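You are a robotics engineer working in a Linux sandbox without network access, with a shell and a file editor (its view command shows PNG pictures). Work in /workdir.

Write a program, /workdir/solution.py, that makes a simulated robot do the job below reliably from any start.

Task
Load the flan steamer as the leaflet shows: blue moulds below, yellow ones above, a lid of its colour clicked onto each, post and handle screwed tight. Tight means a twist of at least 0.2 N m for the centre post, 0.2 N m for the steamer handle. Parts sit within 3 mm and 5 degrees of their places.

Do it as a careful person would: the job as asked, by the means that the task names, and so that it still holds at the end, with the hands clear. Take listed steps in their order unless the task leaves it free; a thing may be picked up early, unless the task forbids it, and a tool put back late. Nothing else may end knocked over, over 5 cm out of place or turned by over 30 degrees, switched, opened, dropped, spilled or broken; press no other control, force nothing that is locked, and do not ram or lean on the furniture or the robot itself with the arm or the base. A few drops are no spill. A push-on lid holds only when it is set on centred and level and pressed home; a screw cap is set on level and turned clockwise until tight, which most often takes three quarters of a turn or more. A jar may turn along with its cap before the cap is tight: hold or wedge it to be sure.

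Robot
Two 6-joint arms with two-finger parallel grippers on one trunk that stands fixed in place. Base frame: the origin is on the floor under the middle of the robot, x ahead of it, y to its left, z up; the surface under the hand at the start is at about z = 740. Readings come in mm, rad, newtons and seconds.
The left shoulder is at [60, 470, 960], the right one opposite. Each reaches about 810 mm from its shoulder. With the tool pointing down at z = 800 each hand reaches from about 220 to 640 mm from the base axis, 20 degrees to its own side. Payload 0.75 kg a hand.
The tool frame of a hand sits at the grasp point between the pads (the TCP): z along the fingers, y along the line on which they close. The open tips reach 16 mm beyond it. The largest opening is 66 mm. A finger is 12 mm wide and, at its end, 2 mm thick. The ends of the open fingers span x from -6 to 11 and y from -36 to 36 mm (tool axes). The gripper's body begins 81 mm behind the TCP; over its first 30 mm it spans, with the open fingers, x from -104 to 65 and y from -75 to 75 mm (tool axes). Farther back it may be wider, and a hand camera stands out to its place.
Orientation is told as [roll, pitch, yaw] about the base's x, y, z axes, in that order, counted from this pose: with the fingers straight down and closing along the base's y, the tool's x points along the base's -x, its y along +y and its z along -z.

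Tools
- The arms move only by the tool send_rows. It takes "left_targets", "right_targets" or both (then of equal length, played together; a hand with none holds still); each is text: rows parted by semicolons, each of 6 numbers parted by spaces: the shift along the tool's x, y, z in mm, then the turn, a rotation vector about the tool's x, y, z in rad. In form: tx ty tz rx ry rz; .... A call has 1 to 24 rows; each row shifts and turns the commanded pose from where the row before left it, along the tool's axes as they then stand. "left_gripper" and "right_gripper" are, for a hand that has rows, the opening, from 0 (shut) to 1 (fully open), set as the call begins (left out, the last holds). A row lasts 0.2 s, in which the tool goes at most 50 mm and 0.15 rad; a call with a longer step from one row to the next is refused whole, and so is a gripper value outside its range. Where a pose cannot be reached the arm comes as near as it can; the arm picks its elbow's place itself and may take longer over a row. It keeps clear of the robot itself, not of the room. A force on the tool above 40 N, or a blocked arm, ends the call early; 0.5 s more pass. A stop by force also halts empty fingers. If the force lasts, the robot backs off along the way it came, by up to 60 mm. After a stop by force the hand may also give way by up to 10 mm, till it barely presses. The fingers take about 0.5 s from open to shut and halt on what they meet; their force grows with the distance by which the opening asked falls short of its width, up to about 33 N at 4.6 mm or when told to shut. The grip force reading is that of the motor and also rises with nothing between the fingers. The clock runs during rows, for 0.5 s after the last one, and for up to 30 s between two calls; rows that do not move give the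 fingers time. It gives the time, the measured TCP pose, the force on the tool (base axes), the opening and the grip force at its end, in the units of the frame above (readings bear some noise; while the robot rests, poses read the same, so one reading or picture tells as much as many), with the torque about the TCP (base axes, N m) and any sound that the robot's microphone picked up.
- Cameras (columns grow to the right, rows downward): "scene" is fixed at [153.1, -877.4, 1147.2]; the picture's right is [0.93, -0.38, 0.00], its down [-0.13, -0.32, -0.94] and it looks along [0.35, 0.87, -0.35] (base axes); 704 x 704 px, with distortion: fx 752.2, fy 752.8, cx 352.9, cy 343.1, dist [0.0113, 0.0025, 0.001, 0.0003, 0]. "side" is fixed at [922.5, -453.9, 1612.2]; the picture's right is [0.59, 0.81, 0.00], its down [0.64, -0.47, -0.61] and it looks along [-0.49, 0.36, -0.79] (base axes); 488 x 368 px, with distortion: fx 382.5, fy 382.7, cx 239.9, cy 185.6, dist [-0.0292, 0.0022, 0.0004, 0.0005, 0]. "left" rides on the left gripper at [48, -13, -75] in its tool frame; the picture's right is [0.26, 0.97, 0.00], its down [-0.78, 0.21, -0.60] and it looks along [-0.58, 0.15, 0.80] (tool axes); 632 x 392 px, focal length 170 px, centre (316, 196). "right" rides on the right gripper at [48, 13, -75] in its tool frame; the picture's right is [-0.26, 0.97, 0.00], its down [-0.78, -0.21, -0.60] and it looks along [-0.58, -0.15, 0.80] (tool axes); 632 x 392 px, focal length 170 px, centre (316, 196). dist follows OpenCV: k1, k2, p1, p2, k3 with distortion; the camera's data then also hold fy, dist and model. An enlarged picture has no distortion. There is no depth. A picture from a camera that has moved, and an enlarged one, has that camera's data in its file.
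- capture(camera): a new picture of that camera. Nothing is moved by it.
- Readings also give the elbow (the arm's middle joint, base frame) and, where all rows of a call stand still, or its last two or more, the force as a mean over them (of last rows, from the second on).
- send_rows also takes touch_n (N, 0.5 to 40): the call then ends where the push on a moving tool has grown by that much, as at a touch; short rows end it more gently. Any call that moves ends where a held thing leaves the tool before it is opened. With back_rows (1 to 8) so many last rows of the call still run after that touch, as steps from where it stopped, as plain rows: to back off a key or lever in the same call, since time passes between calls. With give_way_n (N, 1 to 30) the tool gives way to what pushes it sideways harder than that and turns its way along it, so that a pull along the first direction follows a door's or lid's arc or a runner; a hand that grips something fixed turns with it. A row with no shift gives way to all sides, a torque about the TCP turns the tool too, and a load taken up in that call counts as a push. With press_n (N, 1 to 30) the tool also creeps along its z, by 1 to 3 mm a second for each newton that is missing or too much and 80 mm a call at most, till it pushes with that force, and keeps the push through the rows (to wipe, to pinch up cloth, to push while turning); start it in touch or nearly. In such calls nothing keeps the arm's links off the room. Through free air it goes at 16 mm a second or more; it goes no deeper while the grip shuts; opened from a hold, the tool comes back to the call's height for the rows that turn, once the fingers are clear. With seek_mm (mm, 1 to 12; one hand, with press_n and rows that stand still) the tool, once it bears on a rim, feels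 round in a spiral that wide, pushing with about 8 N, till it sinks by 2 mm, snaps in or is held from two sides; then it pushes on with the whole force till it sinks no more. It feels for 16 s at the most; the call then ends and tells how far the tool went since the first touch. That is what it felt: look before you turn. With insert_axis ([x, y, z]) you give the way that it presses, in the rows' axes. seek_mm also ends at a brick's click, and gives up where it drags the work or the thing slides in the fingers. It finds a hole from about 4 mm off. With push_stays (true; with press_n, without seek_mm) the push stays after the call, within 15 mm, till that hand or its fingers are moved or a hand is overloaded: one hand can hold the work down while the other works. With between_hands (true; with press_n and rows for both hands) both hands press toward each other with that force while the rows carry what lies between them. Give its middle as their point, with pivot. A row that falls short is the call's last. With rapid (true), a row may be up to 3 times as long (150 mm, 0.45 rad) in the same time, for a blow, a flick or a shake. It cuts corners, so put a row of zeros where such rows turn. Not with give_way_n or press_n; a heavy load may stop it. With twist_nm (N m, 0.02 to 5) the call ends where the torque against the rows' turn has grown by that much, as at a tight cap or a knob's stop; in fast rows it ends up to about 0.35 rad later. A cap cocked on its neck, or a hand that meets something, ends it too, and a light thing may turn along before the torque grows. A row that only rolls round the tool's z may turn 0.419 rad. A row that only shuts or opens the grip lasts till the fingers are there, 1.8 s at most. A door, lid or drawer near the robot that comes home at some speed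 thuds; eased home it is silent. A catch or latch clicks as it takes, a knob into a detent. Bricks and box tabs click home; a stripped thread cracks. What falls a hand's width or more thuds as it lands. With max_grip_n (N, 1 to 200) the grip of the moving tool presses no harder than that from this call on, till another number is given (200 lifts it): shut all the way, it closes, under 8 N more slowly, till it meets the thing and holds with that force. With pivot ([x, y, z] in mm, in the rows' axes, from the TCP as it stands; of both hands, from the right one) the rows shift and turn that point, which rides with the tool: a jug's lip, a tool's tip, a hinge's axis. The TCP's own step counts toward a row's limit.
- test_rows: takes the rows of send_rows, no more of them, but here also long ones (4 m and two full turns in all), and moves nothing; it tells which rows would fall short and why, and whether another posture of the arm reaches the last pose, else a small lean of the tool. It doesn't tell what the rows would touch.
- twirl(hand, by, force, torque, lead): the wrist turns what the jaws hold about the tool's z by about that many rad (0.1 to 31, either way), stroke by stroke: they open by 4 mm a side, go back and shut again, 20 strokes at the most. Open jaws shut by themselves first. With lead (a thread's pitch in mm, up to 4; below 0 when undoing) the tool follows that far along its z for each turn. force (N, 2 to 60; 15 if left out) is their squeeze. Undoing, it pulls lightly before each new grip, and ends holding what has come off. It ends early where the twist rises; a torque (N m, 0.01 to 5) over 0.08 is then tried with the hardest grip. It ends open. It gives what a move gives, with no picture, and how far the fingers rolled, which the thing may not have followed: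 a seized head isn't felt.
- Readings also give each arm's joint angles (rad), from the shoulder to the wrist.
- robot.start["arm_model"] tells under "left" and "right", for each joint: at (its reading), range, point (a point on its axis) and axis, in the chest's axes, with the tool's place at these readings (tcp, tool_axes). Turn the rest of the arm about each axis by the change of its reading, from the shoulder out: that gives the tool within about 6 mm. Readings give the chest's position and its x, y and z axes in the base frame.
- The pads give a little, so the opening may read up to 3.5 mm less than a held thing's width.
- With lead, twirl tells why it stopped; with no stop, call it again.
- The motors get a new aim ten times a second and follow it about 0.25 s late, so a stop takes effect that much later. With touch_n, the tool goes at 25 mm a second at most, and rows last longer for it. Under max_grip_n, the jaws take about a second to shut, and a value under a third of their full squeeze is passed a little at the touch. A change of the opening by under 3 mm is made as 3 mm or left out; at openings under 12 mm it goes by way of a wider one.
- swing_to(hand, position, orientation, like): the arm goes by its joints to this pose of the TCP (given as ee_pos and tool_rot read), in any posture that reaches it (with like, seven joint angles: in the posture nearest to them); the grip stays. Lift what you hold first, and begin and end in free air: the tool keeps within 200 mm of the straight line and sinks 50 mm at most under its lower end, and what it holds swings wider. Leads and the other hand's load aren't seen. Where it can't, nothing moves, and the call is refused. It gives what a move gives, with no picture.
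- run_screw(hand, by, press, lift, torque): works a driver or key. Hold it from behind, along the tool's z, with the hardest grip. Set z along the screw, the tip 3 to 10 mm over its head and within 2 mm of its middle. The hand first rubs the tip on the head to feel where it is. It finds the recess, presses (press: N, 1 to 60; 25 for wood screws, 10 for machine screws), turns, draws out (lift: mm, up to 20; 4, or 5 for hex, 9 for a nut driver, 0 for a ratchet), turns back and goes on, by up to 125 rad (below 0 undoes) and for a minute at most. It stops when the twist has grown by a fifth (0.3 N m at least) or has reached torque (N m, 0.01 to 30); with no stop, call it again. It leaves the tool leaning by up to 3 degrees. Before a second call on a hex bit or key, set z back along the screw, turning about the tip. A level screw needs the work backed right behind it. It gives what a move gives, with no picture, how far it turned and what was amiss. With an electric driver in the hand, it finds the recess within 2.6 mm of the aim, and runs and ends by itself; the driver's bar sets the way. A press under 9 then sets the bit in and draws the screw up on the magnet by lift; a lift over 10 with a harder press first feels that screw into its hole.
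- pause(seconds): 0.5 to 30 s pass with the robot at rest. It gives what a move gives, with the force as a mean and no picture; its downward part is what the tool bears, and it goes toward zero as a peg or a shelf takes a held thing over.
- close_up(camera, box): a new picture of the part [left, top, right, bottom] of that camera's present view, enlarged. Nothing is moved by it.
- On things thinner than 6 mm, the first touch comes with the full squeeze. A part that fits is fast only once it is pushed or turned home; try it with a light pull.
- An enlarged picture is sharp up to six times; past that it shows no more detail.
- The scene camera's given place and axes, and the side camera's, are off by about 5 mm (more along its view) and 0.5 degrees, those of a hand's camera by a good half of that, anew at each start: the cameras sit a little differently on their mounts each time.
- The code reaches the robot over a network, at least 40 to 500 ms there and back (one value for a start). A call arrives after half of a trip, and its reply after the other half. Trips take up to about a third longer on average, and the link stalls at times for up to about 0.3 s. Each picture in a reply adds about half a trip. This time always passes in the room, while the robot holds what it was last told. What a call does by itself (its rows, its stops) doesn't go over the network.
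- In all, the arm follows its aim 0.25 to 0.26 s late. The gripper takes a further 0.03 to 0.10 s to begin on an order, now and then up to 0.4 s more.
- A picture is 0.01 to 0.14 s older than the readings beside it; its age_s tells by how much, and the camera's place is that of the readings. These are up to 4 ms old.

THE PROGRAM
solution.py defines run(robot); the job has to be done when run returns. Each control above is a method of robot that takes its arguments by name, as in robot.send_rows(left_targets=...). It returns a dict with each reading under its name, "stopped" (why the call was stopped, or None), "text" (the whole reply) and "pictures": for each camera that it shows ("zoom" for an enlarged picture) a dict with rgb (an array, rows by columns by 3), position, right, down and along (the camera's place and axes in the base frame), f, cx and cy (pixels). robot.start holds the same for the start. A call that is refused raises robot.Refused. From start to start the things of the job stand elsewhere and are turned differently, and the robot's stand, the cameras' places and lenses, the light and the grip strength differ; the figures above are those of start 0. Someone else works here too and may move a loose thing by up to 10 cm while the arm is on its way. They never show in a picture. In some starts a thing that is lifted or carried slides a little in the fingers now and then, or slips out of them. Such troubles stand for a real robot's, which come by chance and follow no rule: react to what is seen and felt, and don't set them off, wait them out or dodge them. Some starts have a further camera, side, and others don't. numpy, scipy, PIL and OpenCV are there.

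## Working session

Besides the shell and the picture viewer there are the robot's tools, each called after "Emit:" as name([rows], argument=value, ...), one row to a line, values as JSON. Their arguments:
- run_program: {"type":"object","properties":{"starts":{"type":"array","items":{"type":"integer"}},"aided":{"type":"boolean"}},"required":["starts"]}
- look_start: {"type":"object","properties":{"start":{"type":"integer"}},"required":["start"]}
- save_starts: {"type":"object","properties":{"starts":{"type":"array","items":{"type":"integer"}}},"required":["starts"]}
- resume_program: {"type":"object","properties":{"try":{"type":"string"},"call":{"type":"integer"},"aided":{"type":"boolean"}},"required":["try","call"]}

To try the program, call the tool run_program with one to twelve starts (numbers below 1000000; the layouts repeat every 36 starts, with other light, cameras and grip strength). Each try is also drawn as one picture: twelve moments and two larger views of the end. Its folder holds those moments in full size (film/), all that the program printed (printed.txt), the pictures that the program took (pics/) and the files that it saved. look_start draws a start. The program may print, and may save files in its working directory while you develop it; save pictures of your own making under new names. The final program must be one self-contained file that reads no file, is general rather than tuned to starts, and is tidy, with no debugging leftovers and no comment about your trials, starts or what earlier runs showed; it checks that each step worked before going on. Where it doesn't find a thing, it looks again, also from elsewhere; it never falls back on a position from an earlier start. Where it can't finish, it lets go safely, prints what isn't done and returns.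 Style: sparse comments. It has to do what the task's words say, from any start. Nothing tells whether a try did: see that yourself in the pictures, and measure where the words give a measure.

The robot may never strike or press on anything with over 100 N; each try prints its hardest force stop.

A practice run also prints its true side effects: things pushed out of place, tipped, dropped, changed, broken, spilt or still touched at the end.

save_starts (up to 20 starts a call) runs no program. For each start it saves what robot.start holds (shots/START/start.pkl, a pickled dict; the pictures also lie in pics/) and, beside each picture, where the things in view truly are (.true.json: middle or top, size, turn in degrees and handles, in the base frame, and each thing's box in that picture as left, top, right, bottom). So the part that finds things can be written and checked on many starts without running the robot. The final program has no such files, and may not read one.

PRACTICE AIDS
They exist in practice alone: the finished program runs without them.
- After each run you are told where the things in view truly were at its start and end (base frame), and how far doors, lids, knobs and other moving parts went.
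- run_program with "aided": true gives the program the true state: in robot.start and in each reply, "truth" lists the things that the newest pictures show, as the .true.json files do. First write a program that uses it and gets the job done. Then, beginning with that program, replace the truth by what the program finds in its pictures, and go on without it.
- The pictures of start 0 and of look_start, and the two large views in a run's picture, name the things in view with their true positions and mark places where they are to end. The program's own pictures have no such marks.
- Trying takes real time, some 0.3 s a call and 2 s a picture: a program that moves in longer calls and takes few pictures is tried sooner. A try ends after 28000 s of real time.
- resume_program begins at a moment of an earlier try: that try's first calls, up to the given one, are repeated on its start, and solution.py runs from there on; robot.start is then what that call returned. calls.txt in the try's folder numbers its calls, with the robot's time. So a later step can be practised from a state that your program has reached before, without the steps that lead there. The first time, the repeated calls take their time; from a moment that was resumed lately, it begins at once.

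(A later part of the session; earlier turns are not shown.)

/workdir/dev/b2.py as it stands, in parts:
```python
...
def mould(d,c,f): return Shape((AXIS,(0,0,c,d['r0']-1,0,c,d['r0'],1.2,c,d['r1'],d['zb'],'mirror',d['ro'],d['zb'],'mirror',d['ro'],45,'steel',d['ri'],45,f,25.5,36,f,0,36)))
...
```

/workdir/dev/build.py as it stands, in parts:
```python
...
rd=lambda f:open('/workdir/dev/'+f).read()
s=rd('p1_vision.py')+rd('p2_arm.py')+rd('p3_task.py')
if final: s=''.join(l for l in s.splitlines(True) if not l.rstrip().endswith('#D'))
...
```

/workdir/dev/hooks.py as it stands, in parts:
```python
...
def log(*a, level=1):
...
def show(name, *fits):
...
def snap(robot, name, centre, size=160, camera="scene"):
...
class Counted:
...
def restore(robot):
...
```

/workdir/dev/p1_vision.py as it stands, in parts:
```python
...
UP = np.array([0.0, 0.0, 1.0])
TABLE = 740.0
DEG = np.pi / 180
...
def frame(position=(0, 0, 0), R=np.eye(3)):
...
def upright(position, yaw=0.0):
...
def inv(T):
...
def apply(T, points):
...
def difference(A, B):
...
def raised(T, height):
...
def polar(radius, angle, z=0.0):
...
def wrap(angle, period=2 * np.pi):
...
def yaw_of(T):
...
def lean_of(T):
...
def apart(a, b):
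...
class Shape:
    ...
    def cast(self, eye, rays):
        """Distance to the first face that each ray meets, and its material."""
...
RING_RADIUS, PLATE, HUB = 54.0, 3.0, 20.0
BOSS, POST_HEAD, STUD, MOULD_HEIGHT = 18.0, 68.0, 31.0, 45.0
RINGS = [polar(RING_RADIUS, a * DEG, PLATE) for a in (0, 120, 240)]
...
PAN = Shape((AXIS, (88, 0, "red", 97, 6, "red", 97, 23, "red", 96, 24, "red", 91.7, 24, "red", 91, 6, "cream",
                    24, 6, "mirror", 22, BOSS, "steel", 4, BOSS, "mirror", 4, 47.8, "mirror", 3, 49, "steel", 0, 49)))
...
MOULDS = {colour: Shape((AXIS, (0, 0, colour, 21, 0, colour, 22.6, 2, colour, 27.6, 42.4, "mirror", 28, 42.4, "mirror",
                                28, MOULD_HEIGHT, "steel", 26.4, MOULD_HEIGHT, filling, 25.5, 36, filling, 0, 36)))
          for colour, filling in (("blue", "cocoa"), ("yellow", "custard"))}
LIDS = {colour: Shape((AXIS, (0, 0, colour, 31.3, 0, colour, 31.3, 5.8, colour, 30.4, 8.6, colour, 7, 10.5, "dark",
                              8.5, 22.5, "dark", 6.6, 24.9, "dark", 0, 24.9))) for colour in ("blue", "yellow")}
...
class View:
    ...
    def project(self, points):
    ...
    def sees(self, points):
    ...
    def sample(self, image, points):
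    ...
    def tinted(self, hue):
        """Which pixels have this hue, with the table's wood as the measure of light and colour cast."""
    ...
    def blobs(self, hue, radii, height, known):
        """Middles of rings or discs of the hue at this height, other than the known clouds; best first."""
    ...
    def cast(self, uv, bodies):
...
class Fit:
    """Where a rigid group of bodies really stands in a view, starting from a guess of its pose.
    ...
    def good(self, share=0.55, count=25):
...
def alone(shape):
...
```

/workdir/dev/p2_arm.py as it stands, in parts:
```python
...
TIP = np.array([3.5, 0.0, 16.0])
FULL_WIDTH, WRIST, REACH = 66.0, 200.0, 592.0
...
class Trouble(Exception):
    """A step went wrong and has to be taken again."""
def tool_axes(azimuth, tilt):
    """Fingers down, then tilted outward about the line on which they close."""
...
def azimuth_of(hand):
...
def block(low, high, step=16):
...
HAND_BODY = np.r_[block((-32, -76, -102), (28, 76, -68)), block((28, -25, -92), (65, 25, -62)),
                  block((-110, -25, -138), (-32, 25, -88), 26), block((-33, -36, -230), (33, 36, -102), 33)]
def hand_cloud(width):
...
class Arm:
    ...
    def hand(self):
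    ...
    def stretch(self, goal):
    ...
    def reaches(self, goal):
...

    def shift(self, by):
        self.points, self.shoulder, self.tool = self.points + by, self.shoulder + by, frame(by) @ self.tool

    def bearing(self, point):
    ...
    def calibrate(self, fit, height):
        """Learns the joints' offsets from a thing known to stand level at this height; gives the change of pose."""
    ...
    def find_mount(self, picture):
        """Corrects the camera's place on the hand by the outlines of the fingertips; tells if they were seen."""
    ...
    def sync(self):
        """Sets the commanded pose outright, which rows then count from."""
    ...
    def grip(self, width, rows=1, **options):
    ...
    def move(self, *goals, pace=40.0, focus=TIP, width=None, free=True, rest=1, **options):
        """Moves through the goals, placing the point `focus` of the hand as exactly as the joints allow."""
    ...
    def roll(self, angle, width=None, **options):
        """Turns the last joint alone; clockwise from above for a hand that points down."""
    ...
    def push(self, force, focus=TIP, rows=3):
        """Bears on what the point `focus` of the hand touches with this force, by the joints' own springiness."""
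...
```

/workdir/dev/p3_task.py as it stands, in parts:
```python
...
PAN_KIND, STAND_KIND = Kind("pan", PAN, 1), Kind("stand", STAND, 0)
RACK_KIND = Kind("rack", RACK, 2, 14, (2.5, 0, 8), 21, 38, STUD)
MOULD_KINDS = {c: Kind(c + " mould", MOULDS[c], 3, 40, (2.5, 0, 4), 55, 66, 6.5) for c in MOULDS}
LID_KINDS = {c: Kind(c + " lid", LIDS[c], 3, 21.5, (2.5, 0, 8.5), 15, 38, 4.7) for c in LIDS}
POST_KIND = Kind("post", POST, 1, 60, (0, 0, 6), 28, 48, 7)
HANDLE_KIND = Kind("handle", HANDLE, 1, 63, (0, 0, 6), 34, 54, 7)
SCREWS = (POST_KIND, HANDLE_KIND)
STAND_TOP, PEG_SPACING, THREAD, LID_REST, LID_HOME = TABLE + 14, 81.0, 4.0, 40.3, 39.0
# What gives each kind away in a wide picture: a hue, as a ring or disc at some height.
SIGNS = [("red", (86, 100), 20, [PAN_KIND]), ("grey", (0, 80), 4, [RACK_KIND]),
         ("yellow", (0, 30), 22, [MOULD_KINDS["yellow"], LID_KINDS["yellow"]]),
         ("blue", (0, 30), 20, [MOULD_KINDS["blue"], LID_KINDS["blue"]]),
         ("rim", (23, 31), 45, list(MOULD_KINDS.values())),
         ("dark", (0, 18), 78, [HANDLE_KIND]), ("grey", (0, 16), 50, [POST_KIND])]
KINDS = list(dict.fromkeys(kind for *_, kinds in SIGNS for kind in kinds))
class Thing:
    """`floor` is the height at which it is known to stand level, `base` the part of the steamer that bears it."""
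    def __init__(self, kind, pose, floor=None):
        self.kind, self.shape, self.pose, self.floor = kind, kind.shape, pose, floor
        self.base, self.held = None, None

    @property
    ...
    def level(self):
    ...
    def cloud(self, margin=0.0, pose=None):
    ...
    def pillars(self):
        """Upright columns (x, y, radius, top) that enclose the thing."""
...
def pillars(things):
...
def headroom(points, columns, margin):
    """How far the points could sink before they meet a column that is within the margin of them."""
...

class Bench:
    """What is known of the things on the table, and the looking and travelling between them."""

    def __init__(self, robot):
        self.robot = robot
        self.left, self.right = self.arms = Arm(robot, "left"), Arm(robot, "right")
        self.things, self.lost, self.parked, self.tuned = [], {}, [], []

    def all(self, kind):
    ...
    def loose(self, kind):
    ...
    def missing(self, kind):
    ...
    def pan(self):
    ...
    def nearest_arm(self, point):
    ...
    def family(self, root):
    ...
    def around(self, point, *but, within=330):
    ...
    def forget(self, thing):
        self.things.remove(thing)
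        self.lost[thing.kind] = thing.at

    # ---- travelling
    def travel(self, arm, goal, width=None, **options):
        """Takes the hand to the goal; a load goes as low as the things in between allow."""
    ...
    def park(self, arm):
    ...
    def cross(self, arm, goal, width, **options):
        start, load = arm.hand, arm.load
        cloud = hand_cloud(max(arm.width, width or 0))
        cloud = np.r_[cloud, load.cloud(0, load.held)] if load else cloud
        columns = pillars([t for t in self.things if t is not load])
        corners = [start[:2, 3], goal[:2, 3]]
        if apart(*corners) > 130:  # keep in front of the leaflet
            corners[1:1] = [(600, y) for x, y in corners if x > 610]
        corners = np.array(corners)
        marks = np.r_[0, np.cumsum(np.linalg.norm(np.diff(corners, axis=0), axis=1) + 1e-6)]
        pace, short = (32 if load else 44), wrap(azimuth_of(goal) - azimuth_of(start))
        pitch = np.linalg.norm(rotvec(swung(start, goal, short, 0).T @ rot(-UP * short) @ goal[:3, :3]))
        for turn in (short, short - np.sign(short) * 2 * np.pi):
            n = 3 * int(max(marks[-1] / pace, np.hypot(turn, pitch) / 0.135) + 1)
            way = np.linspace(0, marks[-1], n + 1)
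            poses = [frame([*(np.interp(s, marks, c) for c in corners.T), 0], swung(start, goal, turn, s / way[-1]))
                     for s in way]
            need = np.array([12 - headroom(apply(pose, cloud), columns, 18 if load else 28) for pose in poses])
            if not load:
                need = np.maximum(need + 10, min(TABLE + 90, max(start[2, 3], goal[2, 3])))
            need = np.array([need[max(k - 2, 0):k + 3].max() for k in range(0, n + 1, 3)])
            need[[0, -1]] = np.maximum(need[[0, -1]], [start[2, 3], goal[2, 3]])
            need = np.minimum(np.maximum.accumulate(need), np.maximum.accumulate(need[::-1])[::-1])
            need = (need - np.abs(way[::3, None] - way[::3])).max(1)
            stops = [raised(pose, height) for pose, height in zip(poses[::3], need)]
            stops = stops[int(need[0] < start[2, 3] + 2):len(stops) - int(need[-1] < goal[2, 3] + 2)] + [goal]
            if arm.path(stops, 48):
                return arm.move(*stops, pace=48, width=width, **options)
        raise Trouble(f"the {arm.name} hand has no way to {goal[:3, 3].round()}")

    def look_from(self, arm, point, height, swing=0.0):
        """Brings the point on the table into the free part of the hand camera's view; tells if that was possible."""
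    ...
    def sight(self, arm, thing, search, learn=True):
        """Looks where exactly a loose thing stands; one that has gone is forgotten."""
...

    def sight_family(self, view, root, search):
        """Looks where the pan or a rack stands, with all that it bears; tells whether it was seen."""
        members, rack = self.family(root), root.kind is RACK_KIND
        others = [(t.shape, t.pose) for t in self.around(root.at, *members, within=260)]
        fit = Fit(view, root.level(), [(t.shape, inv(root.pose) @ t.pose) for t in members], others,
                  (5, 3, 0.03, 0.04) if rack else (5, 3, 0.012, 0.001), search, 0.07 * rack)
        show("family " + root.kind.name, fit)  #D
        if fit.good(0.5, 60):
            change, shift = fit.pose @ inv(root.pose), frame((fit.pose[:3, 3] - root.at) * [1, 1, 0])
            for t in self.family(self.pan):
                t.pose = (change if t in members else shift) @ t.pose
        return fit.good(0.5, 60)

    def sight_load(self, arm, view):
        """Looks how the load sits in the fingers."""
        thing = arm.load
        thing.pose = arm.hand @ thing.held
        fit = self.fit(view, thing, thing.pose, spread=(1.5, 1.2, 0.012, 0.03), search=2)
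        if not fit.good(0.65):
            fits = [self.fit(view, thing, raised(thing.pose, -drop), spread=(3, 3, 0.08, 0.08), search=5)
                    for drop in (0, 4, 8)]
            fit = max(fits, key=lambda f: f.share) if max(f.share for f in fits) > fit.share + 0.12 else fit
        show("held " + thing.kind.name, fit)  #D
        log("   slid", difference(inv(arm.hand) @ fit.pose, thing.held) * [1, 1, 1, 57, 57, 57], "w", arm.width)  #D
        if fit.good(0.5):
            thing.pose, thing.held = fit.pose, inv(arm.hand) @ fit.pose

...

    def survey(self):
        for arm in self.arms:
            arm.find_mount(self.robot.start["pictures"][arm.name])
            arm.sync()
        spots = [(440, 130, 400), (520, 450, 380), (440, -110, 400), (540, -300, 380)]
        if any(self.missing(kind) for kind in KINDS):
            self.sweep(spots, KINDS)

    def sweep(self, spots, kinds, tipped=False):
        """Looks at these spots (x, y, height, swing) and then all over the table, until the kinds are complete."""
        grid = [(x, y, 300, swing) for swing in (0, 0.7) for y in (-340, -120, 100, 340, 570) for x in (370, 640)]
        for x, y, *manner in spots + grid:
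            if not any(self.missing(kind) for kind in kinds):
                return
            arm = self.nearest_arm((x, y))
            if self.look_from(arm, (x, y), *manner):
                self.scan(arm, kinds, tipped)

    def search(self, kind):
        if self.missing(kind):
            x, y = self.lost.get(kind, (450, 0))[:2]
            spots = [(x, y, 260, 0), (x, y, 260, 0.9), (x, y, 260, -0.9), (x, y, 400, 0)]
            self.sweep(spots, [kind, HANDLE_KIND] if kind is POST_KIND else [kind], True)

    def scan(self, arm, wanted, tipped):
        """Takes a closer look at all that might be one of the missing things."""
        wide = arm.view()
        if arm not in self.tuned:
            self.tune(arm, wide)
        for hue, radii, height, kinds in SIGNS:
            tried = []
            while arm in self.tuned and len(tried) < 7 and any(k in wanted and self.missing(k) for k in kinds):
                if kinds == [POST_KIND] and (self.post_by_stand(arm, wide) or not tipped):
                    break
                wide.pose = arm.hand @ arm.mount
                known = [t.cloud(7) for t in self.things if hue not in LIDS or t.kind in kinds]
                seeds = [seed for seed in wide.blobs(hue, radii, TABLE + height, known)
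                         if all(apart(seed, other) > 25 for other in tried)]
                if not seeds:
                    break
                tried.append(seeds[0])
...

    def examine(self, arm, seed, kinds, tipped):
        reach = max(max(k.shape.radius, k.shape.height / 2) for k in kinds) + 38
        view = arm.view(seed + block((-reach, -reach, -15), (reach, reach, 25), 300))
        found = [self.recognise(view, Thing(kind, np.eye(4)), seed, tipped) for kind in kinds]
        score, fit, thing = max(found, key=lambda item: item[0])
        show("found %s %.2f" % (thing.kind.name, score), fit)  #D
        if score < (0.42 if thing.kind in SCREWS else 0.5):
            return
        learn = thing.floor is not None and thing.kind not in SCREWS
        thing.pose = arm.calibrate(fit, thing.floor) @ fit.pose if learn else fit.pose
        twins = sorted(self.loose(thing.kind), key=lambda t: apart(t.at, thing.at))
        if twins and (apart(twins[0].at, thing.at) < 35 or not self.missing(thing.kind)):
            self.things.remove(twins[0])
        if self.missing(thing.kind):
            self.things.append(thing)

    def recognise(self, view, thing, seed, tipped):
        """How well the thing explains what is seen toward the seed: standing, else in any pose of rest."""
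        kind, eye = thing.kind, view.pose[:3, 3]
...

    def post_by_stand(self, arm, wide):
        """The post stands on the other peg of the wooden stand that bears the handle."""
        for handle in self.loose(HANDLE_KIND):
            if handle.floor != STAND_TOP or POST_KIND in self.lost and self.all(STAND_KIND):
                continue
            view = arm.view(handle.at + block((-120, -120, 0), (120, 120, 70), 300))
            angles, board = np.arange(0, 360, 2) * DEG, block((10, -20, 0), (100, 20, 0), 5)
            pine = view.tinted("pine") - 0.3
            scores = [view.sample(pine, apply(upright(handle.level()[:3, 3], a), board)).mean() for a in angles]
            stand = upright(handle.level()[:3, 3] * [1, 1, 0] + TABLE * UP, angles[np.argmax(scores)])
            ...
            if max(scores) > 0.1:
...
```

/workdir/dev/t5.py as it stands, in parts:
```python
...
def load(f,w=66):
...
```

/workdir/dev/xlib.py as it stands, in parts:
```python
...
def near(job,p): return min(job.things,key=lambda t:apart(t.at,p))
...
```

View /tmp/m.png

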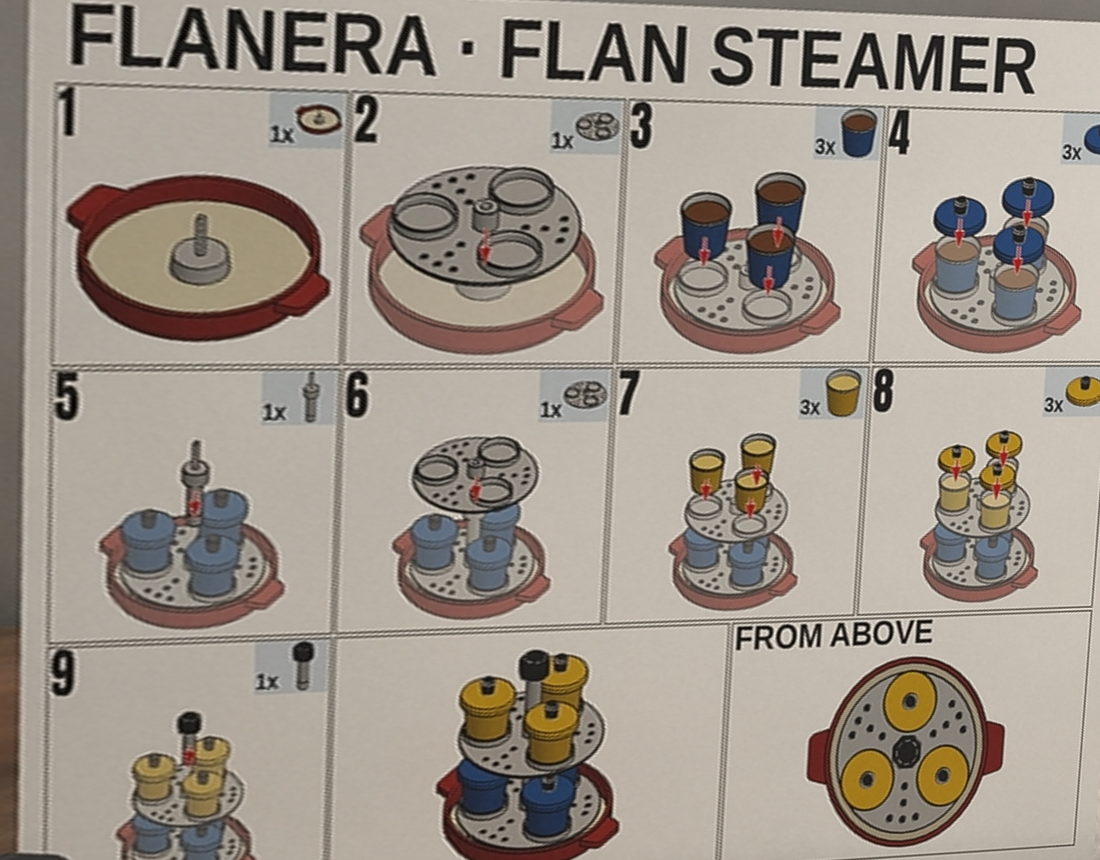

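```bash
cd /workdir/dev; cp p3_task.py p3_v1.py; python - <<'E'
s=open('p3_task.py').read()
def sub(a,b,n=1):
    global s
    assert s.count(a)>=1,a
    s=s.replace(a,b)
sub('''        self.base, self.held = None, None
''','''        self.base, self.held, self.settled = None, None, False
''')
sub('''        self.things, self.lost, self.parked, self.tuned = [], {}, [], []
''','''        self.things, self.lost, self.parked, self.headings = [], {}, [], {}
''')
sub('''            need = np.array([12 - headroom(apply(pose, cloud), columns, 18 if load else 28) for pose in poses])
''','''            need = np.array([12 - headroom(np.r_[apply(pose, cloud), arm.forearm(pose)], columns, 18 if load else 28)
                             for pose in poses])
''')
a=s.index('    def sight_family('); b=s.index('    def sight_load(')
s=s[:a]+'''    def fit_family(self, view, root, search):
        """Fits the pan or a rack, with all that it bears."""
        members, rack = self.family(root), root.kind is RACK_KIND
        parts = [(t.shape, inv(root.pose) @ t.pose) for t in members]
        others = [(t.shape, t.pose) for t in self.around(root.at, *members, within=260)]
        fits = []
        for guess in ([root.pose] if search < 5 else []) + at_depths(view, root.level(), (0, -5, 5)):
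            fits.append(Fit(view, guess, parts, others, (5, 4, 0.03, 0.04 if rack else 0.001), search, 0.07 * rack))
            if fits[-1].share > 0.78:
                break
        fit = max(fits, key=lambda f: f.share)
        show("family %s %d" % (root.kind.name, len(fits)), fit)  #D
        return fit

    def sight_family(self, arm, view, root, search, learn=False):
        fit = self.fit_family(view, root, search)
        if not fit.good(0.5, 60):
            self.headings.pop(arm, None)
            raise Trouble("the steamer is not where it was")
        self.carry_along(root, arm.calibrate(fit, root.floor) @ fit.pose if learn else fit.pose)

    def carry_along(self, root, pose):
        members, change, shift = self.family(root), pose @ inv(root.pose), frame(pose[:3, 3] - root.at)
        for t in self.family(self.pan):
            t.pose = (change if t in members else shift) @ t.pose

'''+s[b:]
a=s.index('    def survey('); b=s.index('    def examine(')
s=s[:a]+'''    def survey(self):
        for arm in self.arms:
            arm.find_mount(self.robot.start["pictures"][arm.name])
            arm.sync()
        self.sweep([(430, -90, 380), (600, -330, 340), (450, 170, 380), (430, 500, 380), (650, 470, 320)], KINDS)

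    def sweep(self, spots, kinds, tipped=False):
        """Looks at these spots (x, y, height, swing) and then all over the table, until the kinds are complete."""
        grid = [(x, y, 300, swing) for swing in (0, 0.7) for y in (570, 340, 100, -120, -340) for x in (350, 640)]
        for k, (x, y, *manner) in enumerate(spots + grid):
            if not any(self.missing(kind) for kind in kinds):
                return
            arm = self.nearest_arm((x, y))
            self.tune(arm)
            if self.look_from(arm, (x, y), *manner):
                self.scan(arm, kinds, tipped, thorough=tipped or k >= len(spots))

    def search(self, kind):
        x, y = self.lost.get(kind, (450, 0))[:2]
        spots = [(x, y, 260, 0), (x, y, 260, 0.9), (x, y, 260, -0.9), (x, y, 400, 0)]
        self.sweep(spots, [kind, HANDLE_KIND] if kind is POST_KIND else [kind], True)

    def scan(self, arm, wanted, tipped, thorough):
        """Takes a closer look at all that might be one of the missing things."""
        wide = arm.view()
        for hue, radii, height, kinds in SIGNS:
            tried, misses = [], 0
            while misses < 2 + thorough and any(k in wanted and self.missing(k) for k in kinds):
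                if kinds == [POST_KIND] and (self.post_by_stand(arm) or not thorough):
                    break
                wide.pose = arm.hand @ arm.mount
                known = [t.cloud(7) for t in self.things if hue not in LIDS or t.kind in kinds]
                seeds = [*wide.blobs(hue, radii, TABLE + height, known)]
                if kinds[0] in self.lost and hue not in MOULDS and wide.sees(self.lost[kinds[0]][None]).all():
                    seeds.insert(0, self.lost[kinds[0]])
                seeds = [seed for seed in seeds if all(apart(seed, other) > 25 for other in tried)]
                if not seeds or hue == "rim" and not thorough:
                    break
                tried.append(seeds[0])
                misses += not self.examine(arm, seeds[0], kinds, tipped)

    def tune(self, arm):
        """Finds the pan, which tells how the hand really stands and ties the two arms' measures together."""
        middle = (450, 80) if self.missing(PAN_KIND) else self.pan.at
        for swing, height in ((0, 330), (0.5, 300), (-0.5, 400), (0, 440)):
            if arm in self.headings:
                return
            if self.look_from(arm, middle, height, swing):
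                for seed in arm.view().blobs("red", (86, 100), TABLE + 20, [])[:2]:
                    if self.find_pan(arm, seed):
                        break
        if arm not in self.headings:
            raise Trouble("the pan can't be found")

    def find_pan(self, arm, seed):
        view, at = arm.view(seed + block((-135, -135, 0), (135, 135, 0), 90)), seed
        others = [] if self.missing(PAN_KIND) else [(t.shape, t.pose) for t in self.family(self.pan)[1:]]
        for lean in (0.08, 0.03):
            shift = frame((at - self.pan.at) * [1, 1, 0]) if others else None
            fit = max((Fit(view, guess, alone(PAN), [(shape, shift @ pose) for shape, pose in others],
                           (15, 250 * lean, lean, 0.001), 400 * lean)
                       for guess in at_depths(view, upright([*at[:2], TABLE]), np.arange(-2, 3) * 100 * lean)),
                      key=lambda f: f.share)
            show("pan", fit)  #D
            if not fit.good(0.55, 80 if others else 200):
                return False
            at = (arm.calibrate(fit, TABLE) @ fit.pose)[:3, 3]
            view.pose = arm.hand @ arm.mount
        heading = self.heading(view, at)
        log("heading", heading / DEG)  #D
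        if self.missing(PAN_KIND):
            self.things.append(Thing(PAN_KIND, upright(at, heading), TABLE))
        elif apart(at, self.pan.at) < 25 and not others:
            log("shift", self.pan.at - at)  #D
            arm.shift((self.pan.at - at) * [1, 1, 0])
        else:
            self.carry_along(self.pan, upright(at, heading))
        self.headings[arm] = heading
        return True

    @staticmethod
    def heading(view, at):
        """The direction square to the pan's ears."""
        points = np.array([at + polar(r, a * DEG, 22) for r in (104, 107, 110) for a in range(360)])
        outside = np.isinf(view.cast(view.project(points), [(PAN, upright(at))])[0])
        red = (view.sample(view.tinted("red") - 0.5, points) * outside).reshape(6, 180).mean(0)
        score = sum(np.roll(red, k) * np.cos(k * np.pi / 30) for k in range(-24, 25))
        return wrap((score.argmax() - 90) * DEG, np.pi)

'''+s[b:]
sub('''        if score < (0.42 if thing.kind in SCREWS else 0.5):
            return
''','''        if score < (0.42 if thing.kind in SCREWS else 0.55):
            return False
''')
sub('''            self.things.append(thing)

    def recognise''','''            self.things.append(thing)
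        return True

    def recognise''')
sub('def post_by_stand(self, arm, wide):','def post_by_stand(self, arm):')
sub('''SIGNS = [("red", (86, 100), 20, [PAN_KIND]), ("grey", (0, 80), 4, [RACK_KIND]),''','''SIGNS = [("grey", (0, 80), 4, [RACK_KIND]),''')
sub('''class Bench:''','''def at_depths(view, pose, rises):
    """The pose shifted along the line of sight, by these heights."""
    ray = view.pose[:3, 3] - pose[:3, 3]
    return [frame(ray / ray[2] * rise) @ pose for rise in rises]


class Bench:''')
sub('''        self.lost[thing.kind] = thing.at
''','''        self.lost[thing.kind] = apply(thing.pose, thing.shape.height / 2 * UP)
''')
open('p3_task.py','w').write(s)
s=open('p2_arm.py').read()
sub('''    def shift(self, by):''','''    def forearm(self, hand):
        """Points under the forearm, taken as level."""
        wrist = hand[:3, 3] - WRIST * hand[:3, 2]
        return np.array([wrist - polar(back, self.bearing(wrist), 45) for back in range(0, 200, 30)])

    def shift(self, by):''')
open('p2_arm.py','w').write(s)
E
cat > p4_job.py <<'E'


# ---------------------------------------------------------------- the job

TILTS = np.array([15, 10, 20, 5, 25, 0, 30, 35, 40, 45, 50, 55, -15, -25, -35, -45]) * DEG
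TURNS = np.arange(72) * 5 * DEG
NUDGES = [np.zeros(3), *(polar(r, a) for r, n in ((1.8, 6), (3.6, 10)) for a in np.arange(n) * 2 * np.pi / n)]
STOREYS = (("blue", POST_KIND), ("yellow", HANDLE_KIND))
TIGHT = 0.36


def grasp_of(kind, tilt, turn=0.0):
    """The hand's pose in the frame of the thing that it pinches."""
    R = tool_axes(turn, tilt)
    return frame(kind.pinch * UP - R @ kind.pad, R)


def about(point, angle):
    return upright(point, angle) @ frame(-point)


class Seat:
    """A place for a thing: on a part of the steamer or, with no base, on the table."""

    def __init__(self, kind, base, at):
        self.kind, self.base, self.at = kind, base, np.array(at, float)

    def pose(self, turn=0.0):
        pose = (self.base.pose if self.base else np.eye(4)) @ upright(self.at, turn)
        on_stud = self.kind in (RACK_KIND, *SCREWS)
        return upright(pose[:3, 3], yaw_of(pose)) if on_stud else pose

    def root(self):
        """The rack or pan by which the seat is found."""
        thing = self.base
        while thing.kind not in (RACK_KIND, PAN_KIND):
            thing = thing.base
        return thing

    def takes(self, pose, across=2.6, up=2.6, lean=5 * DEG):
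        off = inv(self.pose()) @ pose
        return apart(off[:3, 3], (0, 0)) < across and abs(off[2, 3]) < up and lean_of(off) < lean


class Job(Bench):

    # ---- planning

    def fits(self, arm, hand, thing, pose, base, margin):
        """Whether the open hand can come down to this pose, where it holds the thing, and rise again."""
        if arm.stretch(hand) > REACH:
            return False
        kind, there = thing.kind, Thing(thing.kind, pose)
        others = self.around(hand[:3, 3], thing, within=420)
        fingers = apply(hand, hand_cloud(kind.gape)[len(HAND_BODY):])
        body = np.r_[apply(hand, HAND_BODY), arm.forearm(hand)]
        return ((body[:, :2] < np.maximum(pose[:2, 3] + [55, 85], [660, 700])).all()
                and headroom(body, pillars([*others, there]), margin) > margin / 2
                and headroom(fingers, pillars(t for t in others if t is not base), margin / 3) > 0.5
                and arm.reaches(hand) and arm.reaches(raised(hand, thing.shape.height - kind.pinch + 60)))

    def posture(self, arm, thing, pose, grasp, base=None):
        """The cost and the angle of the easiest turn of the grasp about the thing's axis."""
        hands = np.array([pose @ upright((0, 0, 0), turn) @ grasp for turn in TURNS])
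        easy = tool_axes(arm.bearing(pose[:3, 3]), 15 * DEG)
        costs = np.arccos(np.clip(((hands[:, :3, :3] * easy).sum((1, 2)) - 1) / 2, -1, 1)) + 3 * np.abs(hands[:, 2, 1])
        order = [k for k in np.argsort(costs) if abs(hands[k, 2, 1]) < 0.22 and hands[k, 2, 2] < -0.5]
        for margin, extra in ((14, 0), (6, 1.0)):
            for k in order:
                if self.fits(arm, hands[k], thing, pose, base, margin):
                    return costs[k] + extra + max(arm.stretch(hands[k]) - 550, 0) / 150, TURNS[k]
        return np.inf, None

    def plan(self, thing, seats, steepest=60 * DEG):
        """The best (arm, grasp, seat) that takes the thing straight to one of the seats, or None."""
        best = np.inf, None
        for arm in self.arms:
            for tilt in TILTS[np.abs(TILTS) <= steepest + 1e-6]:
                if abs(tilt - TILTS[0]) >= best[0]:
                    continue
                cost, turn = self.posture(arm, thing, thing.level(), grasp_of(thing.kind, tilt))
                for seat in seats if cost < best[0] else ():
                    total = cost + self.posture(arm, thing, seat.pose(), grasp_of(thing.kind, tilt), seat.base)[0]
                    if total < best[0]:
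                        best = total, (arm, grasp_of(thing.kind, tilt, turn), seat)
        return best[1]

    def spare_seats(self, thing, near):
        """Free places on the table which the arm that serves the pan can reach, the nearest first."""
        arm, columns = self.nearest_arm(self.pan.at), pillars(t for t in self.things if t is not thing)[1:]
        spots = block((300, -300, TABLE), (620, 620, TABLE), 12)
        room = (np.linalg.norm(spots[:, None, :2] - columns[:, :2], axis=2) - columns[:, 2]).min(1) - thing.shape.radius
        far = np.linalg.norm(spots[:, :2] - arm.shoulder[:2], axis=1)
        costs = (np.linalg.norm(spots[:, :2] - near[:2], axis=1) / 3 + 2 * np.maximum(far - 560, 0)
                 + 6 * np.maximum(50 - room, 0) + 1e4 * (room < 14))
        chosen = []
        for k in np.argsort(costs):
            if costs[k] < 1e4 and len(chosen) < 10 and all(apart(spots[k], seat.at) > 50 for seat in chosen):
                chosen.append(Seat(thing.kind, None, spots[k]))
        return chosen

    # ---- moving a thing

    def take_hold(self, arm, thing, grasp, look):
        kind = thing.kind
        clear = thing.cloud()[:, 2].max() - apply(thing.pose @ grasp, TIP)[2] + 8
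        self.travel(arm, raised(thing.level() @ grasp, clear + 40), kind.gape)
        look(30)
        for _ in range(3):
            arm.move(raised(thing.pose @ grasp, clear), pace=20)
            look(6)
            if apart(apply(arm.hand, TIP), apply(thing.pose @ grasp, TIP)) < 2.5:
                break
        arm.move(thing.pose @ grasp, pace=20)

    def close(self, arm, thing):
        arm.grip(0, 2)
        log("gripped", thing.kind.name, arm.width, arm.reply[arm.name + "_gripper_force"])  #D
        if abs(arm.width - thing.kind.width) > 5:
            raise Trouble(f"the fingers missed the {thing.kind.name}")

    def pick(self, arm, thing, grasp, learn=True):
        self.take_hold(arm, thing, grasp, lambda search: self.sight(arm, thing, search, learn))
        self.close(arm, thing)
        held = inv(arm.hand) @ thing.pose
        thing.held, arm.load = frame((0, -apply(held, thing.kind.pinch * UP)[1], 0)) @ held, thing
        arm.move(raised(arm.hand, 25), pace=15)
        self.sight_load(arm, arm.view(thing.cloud(8, arm.hand @ thing.held)))

    def bring(self, arm, seat):
        """Takes the load to just above the seat; gives the function that tells the hand's pose for a height."""
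        thing = arm.load
        turn = self.posture(arm, thing, seat.pose(), inv(thing.held), seat.base)[1]
        if turn is None:
            raise Trouble(f"the {thing.kind.name} can't be set down as it is held")
        goal = lambda height: raised(seat.pose(turn), height) @ inv(thing.held)
        self.travel(arm, goal(18 + thing.kind.engage * bool(seat.base)), focus=thing.held[:3, 3])
        return goal

    def look_at_seat(self, arm, seat, search):
        thing, root = arm.load, seat.root()
        view = arm.view(np.r_[root.cloud(search), thing.cloud(5, arm.hand @ thing.held)])
        self.sight_load(arm, view)
        if thing.kind is not RACK_KIND:
            self.sight_family(arm, view, root, search)
            if thing.kind in LID_KINDS.values():
                self.sight_seated(view, seat.base)
        elif search > 10:  # a rack hides its seat, so only a clear change counts
            fit = self.fit_family(view, root, search)
            if fit.good(0.6, 60) and apart(fit.pose[:3, 3], root.at) > 6:
                self.carry_along(root, fit.pose)
        log("   off", difference(thing.pose, seat.pose())[:5] * [1, 1, 1, 57, 57])  #D

    def sight_seated(self, view, mould):
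        """A mould has some play in its ring."""
        fit = self.fit(view, mould, mould.pose, spread=(1.5, 0.4, 0.004, 0.01), search=3)
        show("seated", fit)  #D
        if fit.good(0.6, 40):
            log("   play", fit.pose[:3, 3] - mould.at)  #D
            mould.pose = frame((fit.pose[:3, 3] - mould.at) * [1, 1, 0]) @ mould.pose

    def insert(self, arm, seat):
        thing, engage = arm.load, arm.load.kind.engage
        goal = self.bring(arm, seat)
        self.look_at_seat(arm, seat, 30)
        for _ in range(4):
            arm.move(goal(engage + 4), pace=12, focus=thing.held[:3, 3])
            self.look_at_seat(arm, seat, 3)
            if seat.takes(thing.pose, 0.9, engage + 8, 2 * DEG):
                break
        for k, nudge in enumerate(NUDGES if thing.kind is RACK_KIND else NUDGES[:7]):
            if k:
                arm.move(raised(arm.hand, 3), frame(nudge) @ goal(engage + 3), pace=8, focus=thing.held[:3, 3])
            arm.move(frame(nudge) @ goal(max(engage - 8, -2)), pace=6, focus=thing.held[:3, 3], free=False)
            height = (arm.hand @ thing.held)[2, 3] - seat.pose()[2, 3]
            log("   down", k, height, arm.reply[arm.name + "_wrist_force"])  #D
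            if height < engage - 2.8:
                break
        else:
            raise Trouble(f"the {thing.kind.name} doesn't go into its place")
        if engage > 8:
            arm.move(frame(nudge) @ goal(-2), pace=8, focus=thing.held[:3, 3], free=False)
        self.look_at_seat(arm, seat, 3)
        if not seat.takes(thing.pose, 5, 3.2, 6 * DEG):
            raise Trouble(f"the {thing.kind.name} didn't come down into its place")

    def let_go(self, arm, thing):
        arm.load = None
        arm.grip(thing.kind.gape, 2)
        arm.move(raised(arm.hand, thing.shape.height - thing.kind.pinch + 40), pace=15)

    def set_aside(self, arm, seats):
        thing = arm.load
        for seat in seats:
            if self.posture(arm, thing, seat.pose(), inv(thing.held))[1] is not None:
                goal = self.bring(arm, seat)
                self.sight_load(arm, arm.view(thing.cloud(8, arm.hand @ thing.held)))
                self.touch_down(arm, goal)
                thing.pose, thing.floor = arm.hand @ thing.held, TABLE
                return self.let_go(arm, thing)
        self.touch_down(arm, lambda height, hand=arm.hand: raised(hand, height - headroom(
            thing.cloud(0, hand @ thing.held), pillars(t for t in self.things if t is not thing), 0)))
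        thing.pose = arm.hand @ thing.held
        self.forget(thing)
        self.let_go(arm, thing)

    @staticmethod
    def touch_down(arm, goal):
        """Lowers the load in steps until the hand stays behind."""
        for height in (7, 1, -4, -9, -14):
            arm.move(goal(height), pace=10, focus=arm.load.held[:3, 3], free=height > 5)
            log("   touch", height, arm.hand[2, 3] - goal(0)[2, 3], arm.reply[arm.name + "_wrist_force"])  #D
            if height < 5 and arm.hand[2, 3] - goal(height)[2, 3] > 2.8:
                break

    def relay(self, thing):
        """Stands a thing where it can be taken better."""
        seats = self.spare_seats(thing, thing.at)
        plan = self.plan(thing, seats[:3]) or self.plan(thing, seats[3:])
        if plan is None:
            self.forget(thing)
            raise Trouble(f"the {thing.kind.name} can't be taken where it lies")
        arm, grasp, seat = plan
        log("RELAY", thing.kind.name, thing.at, arm.name, seat.at)  #D
        self.tune(arm)
        self.pick(arm, thing, grasp)
        self.set_aside(arm, [seat, *seats])

    # ---- the steps

    def mount(self, seats):
        """Puts one more loose thing into one of the seats."""
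        kind = seats[0].kind
        for thing in self.loose(kind):
            for seat in seats:
                if seat.takes(thing.pose, 3.5, 3.5) and kind not in LID_KINDS.values():
                    return self.adopt(thing, seat)
        shoulder = self.nearest_arm(self.pan.at).shoulder
        thing = max(self.loose(kind), key=lambda t: apart(t.at, shoulder) + 1e4 * (t.floor is None))
        plan = self.plan(thing, seats, (55 if kind in (RACK_KIND, *SCREWS) else 35) * DEG)
        if plan is None or lean_of(thing.level()) > 30 * DEG:
            return self.relay(thing)
        arm, grasp, seat = plan
        log("MOUNT", kind.name, thing.at, arm.name, "tilt", np.arcsin(-grasp[2, 0]) / DEG, seat.at)  #D
        self.tune(arm)
        if kind is RACK_KIND:
            self.look_at_stud(arm, thing, grasp, seat)
        self.pick(arm, thing, grasp, learn=kind is not RACK_KIND)
        self.insert(arm, seat)
        if kind in LID_KINDS.values():
            self.press(arm, seat)
        thing.pose = arm.hand @ thing.held
        self.let_go(arm, thing)
        self.check(arm, thing, seat)

    def look_at_stud(self, arm, rack, grasp, seat):
        """Looks with the empty hand from where it will hold the rack, which then hides the stud."""
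        turn, root = self.posture(arm, rack, seat.pose(), grasp, seat.base)[1], seat.root()
        for height, search in ((STUD + 50, 30), (STUD + 10, 4)):
            self.travel(arm, raised(seat.pose(turn) @ grasp, height), FULL_WIDTH)
            self.sight_family(arm, arm.view(root.cloud(search + 5)), root, search, learn=True)

    def press(self, arm, seat):
        """Presses the held lid until it clicks, and undoes any turn that this gave the rack."""
        lid, rack = arm.load, seat.root()
        arm.snapped, before = False, arm.hand
        for force in (8, 15, 21, 26, 30, 33):
            if not arm.snapped:
                arm.push(-force * UP, lid.kind.pad)
                log("   press", force, arm.hand[:3, 3] - before[:3, 3], arm.reply[arm.name + "_wrist_force"], arm.snapped)  #D
        arm.push(-2 * UP, lid.kind.pad)
        if not arm.snapped:
            raise Trouble(f"the {lid.kind.name} didn't click")
        for k in range(3):
            view = arm.view(np.r_[rack.cloud(5), lid.cloud(5)])
            self.sight_load(arm, view)
            self.sight_family(arm, view, rack, 4)
            log("   skew", self.skew(arm, rack) / DEG, lean_of(rack.pose) / DEG)  #D
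            if abs(self.skew(arm, rack)) < 2 * DEG or k == 2:
                break
            arm.move(about(rack.at, -1.3 * self.skew(arm, rack)) @ arm.hand, pace=5, free=False)

    def skew(self, arm, rack):
        return wrap(yaw_of(rack.pose) - self.headings[arm], 120 * DEG)

    def check(self, arm, thing, seat):
        """Looks whether the thing that was let go sits in its seat."""
        view, rack = arm.view(np.r_[seat.root().cloud(5), thing.cloud(5)]), thing.kind is RACK_KIND
        if not rack:
            self.sight_family(arm, view, seat.root(), 4)
        guess = seat.pose(yaw_of(thing.pose) - yaw_of(seat.pose()))
        spread = (2, 1.5, 0.008, 0.03) if thing.kind in SCREWS else (3, 3, 0.03, 0.03)
        fit = self.fit(view, thing, guess, spread=spread, search=4, search_yaw=0.1 * rack)
        show("check " + thing.kind.name, fit)  #D
        log("   placed", difference(fit.pose, guess) * [1, 1, 1, 57, 57, 57])  #D
        if not (fit.good(0.4 if thing.kind in SCREWS else 0.55) and seat.takes(fit.pose, 4 + 2 * rack, 4, 6 * DEG)):
            self.forget(thing)
            raise Trouble(f"the {thing.kind.name} doesn't sit in its place")
        thing.pose = fit.pose
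        self.adopt(thing, seat)

    @staticmethod
    def adopt(thing, seat):
        thing.pose = seat.pose(yaw_of(thing.pose) - yaw_of(seat.pose()))
        thing.base, thing.floor = seat.base, None
        if thing.kind is RACK_KIND:
            thing.floor = TABLE + BOSS + (HUB + POST_HEAD) * (seat.base.kind is POST_KIND)

    def stroke(self, thing, least):
        """An arm and a tilt with which the thing can be turned about its axis, and half the angle of a stroke."""
        pose = upright(thing.at)
        for half in [h for h in (2.75, 1.4, 1.0, 0.7, 0.5, 0.3) if h >= least or h == 0.3]:
            for tilt in np.array([0] if half > 2 else [5, 10, 15, 20, 25, 30, 35]) * DEG:
                for arm in sorted(self.arms, key=lambda arm: apart(arm.shoulder, thing.at)):
                    hands = [pose @ grasp_of(thing.kind, tilt, arm.bearing(thing.at) + part * half)
                             for part in (1, -1, 0.5, -0.5, 0)]
                    if all(self.fits(arm, hand, thing, pose, thing.base, 6) for hand in hands):
                        return arm, tilt, half
        raise Trouble(f"no hand can turn the {thing.kind.name}")

    def swing(self, arm, axis, angle, width=None, **options):
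        """Turns the hand about an upright axis, anticlockwise."""
        n = int(abs(angle) / 0.135) + 1
        poses = [about(axis, angle * (k + 1) / n) @ arm.hand for k in range(n)]
        arm.move(*poses, width=width, free=width is not None, **options)

    def align(self, rack):
        """Turns the rack on its stud until it stands to the pan's ears as the leaflet shows."""
        arm, tilt, half = self.stroke(rack, 0.5)
        self.tune(arm)
        look = lambda search: self.sight_family(arm, arm.view(rack.cloud(search + 5)), rack, search)
        angle = np.clip(-self.skew(arm, rack), -2 * half, 2 * half)
        log("ALIGN", arm.name, tilt / DEG, half, angle / DEG)  #D
        if abs(angle) > 2 * DEG:
            grasp = grasp_of(RACK_KIND, tilt, arm.bearing(rack.at) - angle / 2 - yaw_of(rack.pose))
            self.take_hold(arm, rack, grasp, look)
            self.close(arm, rack)
            for _ in range(4):
                angle = np.clip(-self.skew(arm, rack), -2 * half, 2 * half)
                if abs(angle) < 1.2 * DEG:
                    break
                before = azimuth_of(arm.hand)
                self.swing(arm, rack.at, angle)
                self.carry_along(rack, about(rack.at, azimuth_of(arm.hand) - before) @ rack.pose)
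                look(4)
            self.let_go(arm, rack)
            look(4)
        log("   skew", self.skew(arm, rack) / DEG)  #D
        rack.settled = abs(self.skew(arm, rack)) < 2.5 * DEG

    def tighten(self, screw):
        """Runs the post or the handle down its thread stroke by stroke, then twists it tight in small steps."""
        rack, kind = screw.base, screw.kind
        screw.pose = upright(apply(rack.pose, HUB * UP), yaw_of(screw.pose))
        arm, tilt, half = self.stroke(screw, 0)
        log("TIGHTEN", arm.name, tilt / DEG, half)  #D
        self.tune(arm)

        def look(search):
            self.sight_family(arm, arm.view(np.r_[rack.cloud(search), screw.cloud(5)]), rack, search)
            screw.pose = upright(screw.at, yaw_of(screw.pose))

        def turn_to(spin, width=None, **options):
            """Spin counts anticlockwise from the arm's own bearing."""
            if tilt == 0:
                return arm.roll(arm.side * arm.q[5] - spin, width, **options)
            now = wrap(azimuth_of(arm.hand) - arm.bearing(screw.at))
            poses = [upright(screw.at) @ grasp_of(kind, tilt, arm.bearing(screw.at) + s)
                     for s in np.linspace(now, spin, int(abs(spin - now) / 0.135) + 2)[1:]]
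            arm.move(*poses, width=width, free=width is not None, **options)

        self.take_hold(arm, screw, grasp_of(kind, tilt, arm.bearing(screw.at) - yaw_of(screw.pose)), look)
        gape, turned = kind.width + 13, 0.0
        while turned < 45:
            turn_to(half, gape)
            self.close(arm, screw)
            turn_to(-half, twist_nm=0.15)
            stopped, turned = arm.reply["stopped"], turned + 2 * half
            log("   stroke", turned, arm.q[5], arm.reply[arm.name + "_ft_torque"], arm.hand[:3, 3] - screw.at, stopped)  #D
            arm.grip(gape)
            if stopped:
                arm.sync()
                turn_to(min(half, 0.5), gape)
                self.close(arm, screw)
                twists = []
                while len(twists) < 10 and not screw.settled:
                    if tilt == 0:
                        arm.roll(0.045)
                    else:
                        self.swing(arm, screw.at, -0.045)
                    twists.append(arm.reply[arm.name + "_ft_torque"][2])
                    screw.settled = len(twists) > 1 and min(twists[-2:]) >= TIGHT
                log("   twists", twists)  #D
                arm.grip(gape)
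                if screw.settled:
                    break
        self.let_go(arm, screw)
        if not screw.settled:
            raise Trouble(f"the {kind.name} doesn't get tight")

    def sitter(self, seat):
        return next((t for t in self.all(seat.kind) if t.base is seat.base
                     and apart(t.at, seat.pose()[:3, 3]) < 20), None)

    def to_do(self):
        """The first step of the leaflet that is not done: its words, and the call that takes it."""
        base, height = self.pan, BOSS
        for colour, screw_kind in STOREYS:
            seats = [Seat(RACK_KIND, base, height * UP)]
            rack = self.sitter(seats[0])
            if rack and not rack.settled:
                return "turning the rack", self.align, rack
            if rack:
                seats = [Seat(MOULD_KINDS[colour], rack, ring) for ring in RINGS]
                if all(map(self.sitter, seats)):
                    seats = [Seat(LID_KINDS[colour], self.sitter(seat), LID_REST * UP) for seat in seats]
                if all(map(self.sitter, seats)):
                    seats = [Seat(screw_kind, rack, (HUB + THREAD) * UP)]
            free = [seat for seat in seats if not self.sitter(seat)]
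            if free:
                return f"setting a {free[0].kind.name} in its place", self.mount, free
            base, height = self.sitter(seats[0]), POST_HEAD
            if not base.settled:
                return f"tightening the {screw_kind.name}", self.tighten, base
        return None

    def recover(self):
        """Frees the hands after a step that went wrong; a load is stood on the table."""
        for arm in self.arms:
            if arm in self.parked:
                continue
            thing = arm.load
            if thing and arm.width < 0.6 * thing.kind.width:
                thing.pose, arm.load = arm.hand @ thing.held, None
                self.forget(thing)
            arm.sync()
            if not arm.load and arm.width > 6:
                arm.grip(arm.width + 14, 2)
            if arm.hand[2, 3] < TABLE + 230:
                arm.move(raised(arm.hand, 45), pace=15)
            if arm.load:
                self.sight_load(arm, arm.view(thing.cloud(12, arm.hand @ thing.held)))
                self.set_aside(arm, self.spare_seats(thing, thing.at))

    def work(self):
        """Gives None when all is done, else the step at which it gave up."""
        words, setbacks, upset, sought = "finding the parts", 0, False, []
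        while setbacks < 25:
            try:
                if upset:
                    self.recover()
                    upset = False
                if self.missing(PAN_KIND):
                    self.survey()
                for kind in KINDS:
                    if self.missing(kind) and kind not in sought:
                        self.search(kind)
                    sought = [k for k in {*sought, kind} if self.missing(k)]
                mark(self, words)  #D
                if not self.to_do():
                    return None
                words, step, subject = self.to_do()
                if step == self.mount and not self.loose(subject[0].kind):
                    return f"{words} (none was found)"
                step(subject)
            except (Trouble, self.robot.Refused) as trouble:
                print(f"While {words}: {trouble}.")
                log("TROUBLE", trouble)  #D
                setbacks, upset = setbacks + 1, True
        return words

    def withdraw(self):
        for arm in self.arms:
            if arm not in self.parked:
                self.park(arm)


def run(robot):
    job = Job(robot)
    undone = job.work()
    job.withdraw()
    print(f"Not done: {undone}, and all that follows." if undone else "The steamer is loaded.")
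E
python - <<'E'
s=open('build.py').read()
s=s.replace("rd('p3_task.py')","rd('p3_task.py')+rd('p4_job.py')")
open('build.py','w').write(s)
E
cat > full.py <<'E'
def compare(job, reply):
    T = reply.get('truth', [])
    for t in job.things:
        c = apply(t.pose, [0, 0, t.shape.height / 2]); u = min(T, key=lambda u: apart(u['centre'], c)) if T else None
        log('THING', t.kind.name, t.at, 'yaw %.1f' % (yaw_of(t.pose) / DEG), *((u['name'], c - u['centre']) if u and apart(u['centre'], c) < 45 else ()))
_mark = mark
def mark(job, name):
    if name == "finding the parts": compare(job, job.robot.start)
    _mark(job, name)
    if "STOP" in globals() and STOP(job): raise SystemExit
def run(robot):
    job = restore(robot) if "STATE" in globals() else Job(Counted(robot))
    try:
        undone = job.work()
    except SystemExit:
        return print("stopped")
    job.withdraw()
    r = snap(job.robot, "end", job.pan.at + [0, 0, 100], 260)
    print(f"Not done: {undone}" if undone else "The steamer is loaded.", "t", job.left.reply["time"], "calls", job.robot.calls)
E
python build.py full.py; python - <<'E'
import pickle
s=pickle.load(open('/workdir/shots/0/start.pkl','rb')); print(s.keys())
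import json,glob
print(glob.glob('/workdir/shots/0/*'),glob.glob('/workdir/shots/0/pics/*'))
E
cat layouts.py
```

```text
1717 lines
dict_keys(['stopped', 'text', 'time', 'left_ee_pos', 'left_tool_rot', 'left_wrist_force', 'left_ft_torque', 'left_width', 'left_gripper_force', 'left_joint angles', 'left_elbow', 'right_ee_pos', 'right_tool_rot', 'right_wrist_force', 'right_ft_torque', 'right_width', 'right_gripper_force', 'right_joint angles', 'right_elbow', 'chest position', 'chest axes', 'pictures', 'arm_model'])
['/workdir/shots/0/start.pkl', '/workdir/shots/0/pics'] ['/workdir/shots/0/pics/000_scene.png', '/workdir/shots/0/pics/000_left.json', '/workdir/shots/0/pics/000_left.png', '/workdir/shots/0/pics/000_side.true.json', '/workdir/shots/0/pics/000_scene.json', '/workdir/shots/0/pics/000_scene.true.json', '/workdir/shots/0/pics/000_right.true.json', '/workdir/shots/0/pics/000_right.png', '/workdir/shots/0/pics/000_left.true.json', '/workdir/shots/0/pics/000_side.json', '/workdir/shots/0/pics/000_right.json', '/workdir/shots/0/pics/000_side.png']
import json,glob,numpy as np
def layout(n):
    out=[]
    for f in glob.glob(f'/workdir/shots/{n}/pics/*.true.json'):
        for t in json.load(open(f))['things']:
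            if not any(t['name']==u['name'] and np.hypot(*(np.array(t['centre'][:2])-u['centre'][:2]))<5 for u in out): out.append(t)
    return out
if __name__=='__main__':
    for n in range(20):
        L=layout(n); g=lambda k:[t for t in L if t['name']==k]
        pan=g('steamer pan')[0]['centre']; p=g('centre post')[0]; y=np.radians(p['yaw']); h=np.array(p['centre'][:2])+81*np.array([np.cos(y),np.sin(y)])
        f=lambda c:'(%d,%d|%d %d)'%(c[0],c[1],np.hypot(c[0]-60,c[1]-470),np.hypot(c[0]-60,c[1]+470))
        print(n,len(L),'pan',f(pan),'post',f(p['centre']),p['yaw'],'handle',f(h),'racks',*[f(t['centre']) for t in g('flan rack')], set(t['name'] for t in L)-{'steamer pan','flan rack','flan lid','flan mould','centre post'} or '')
```

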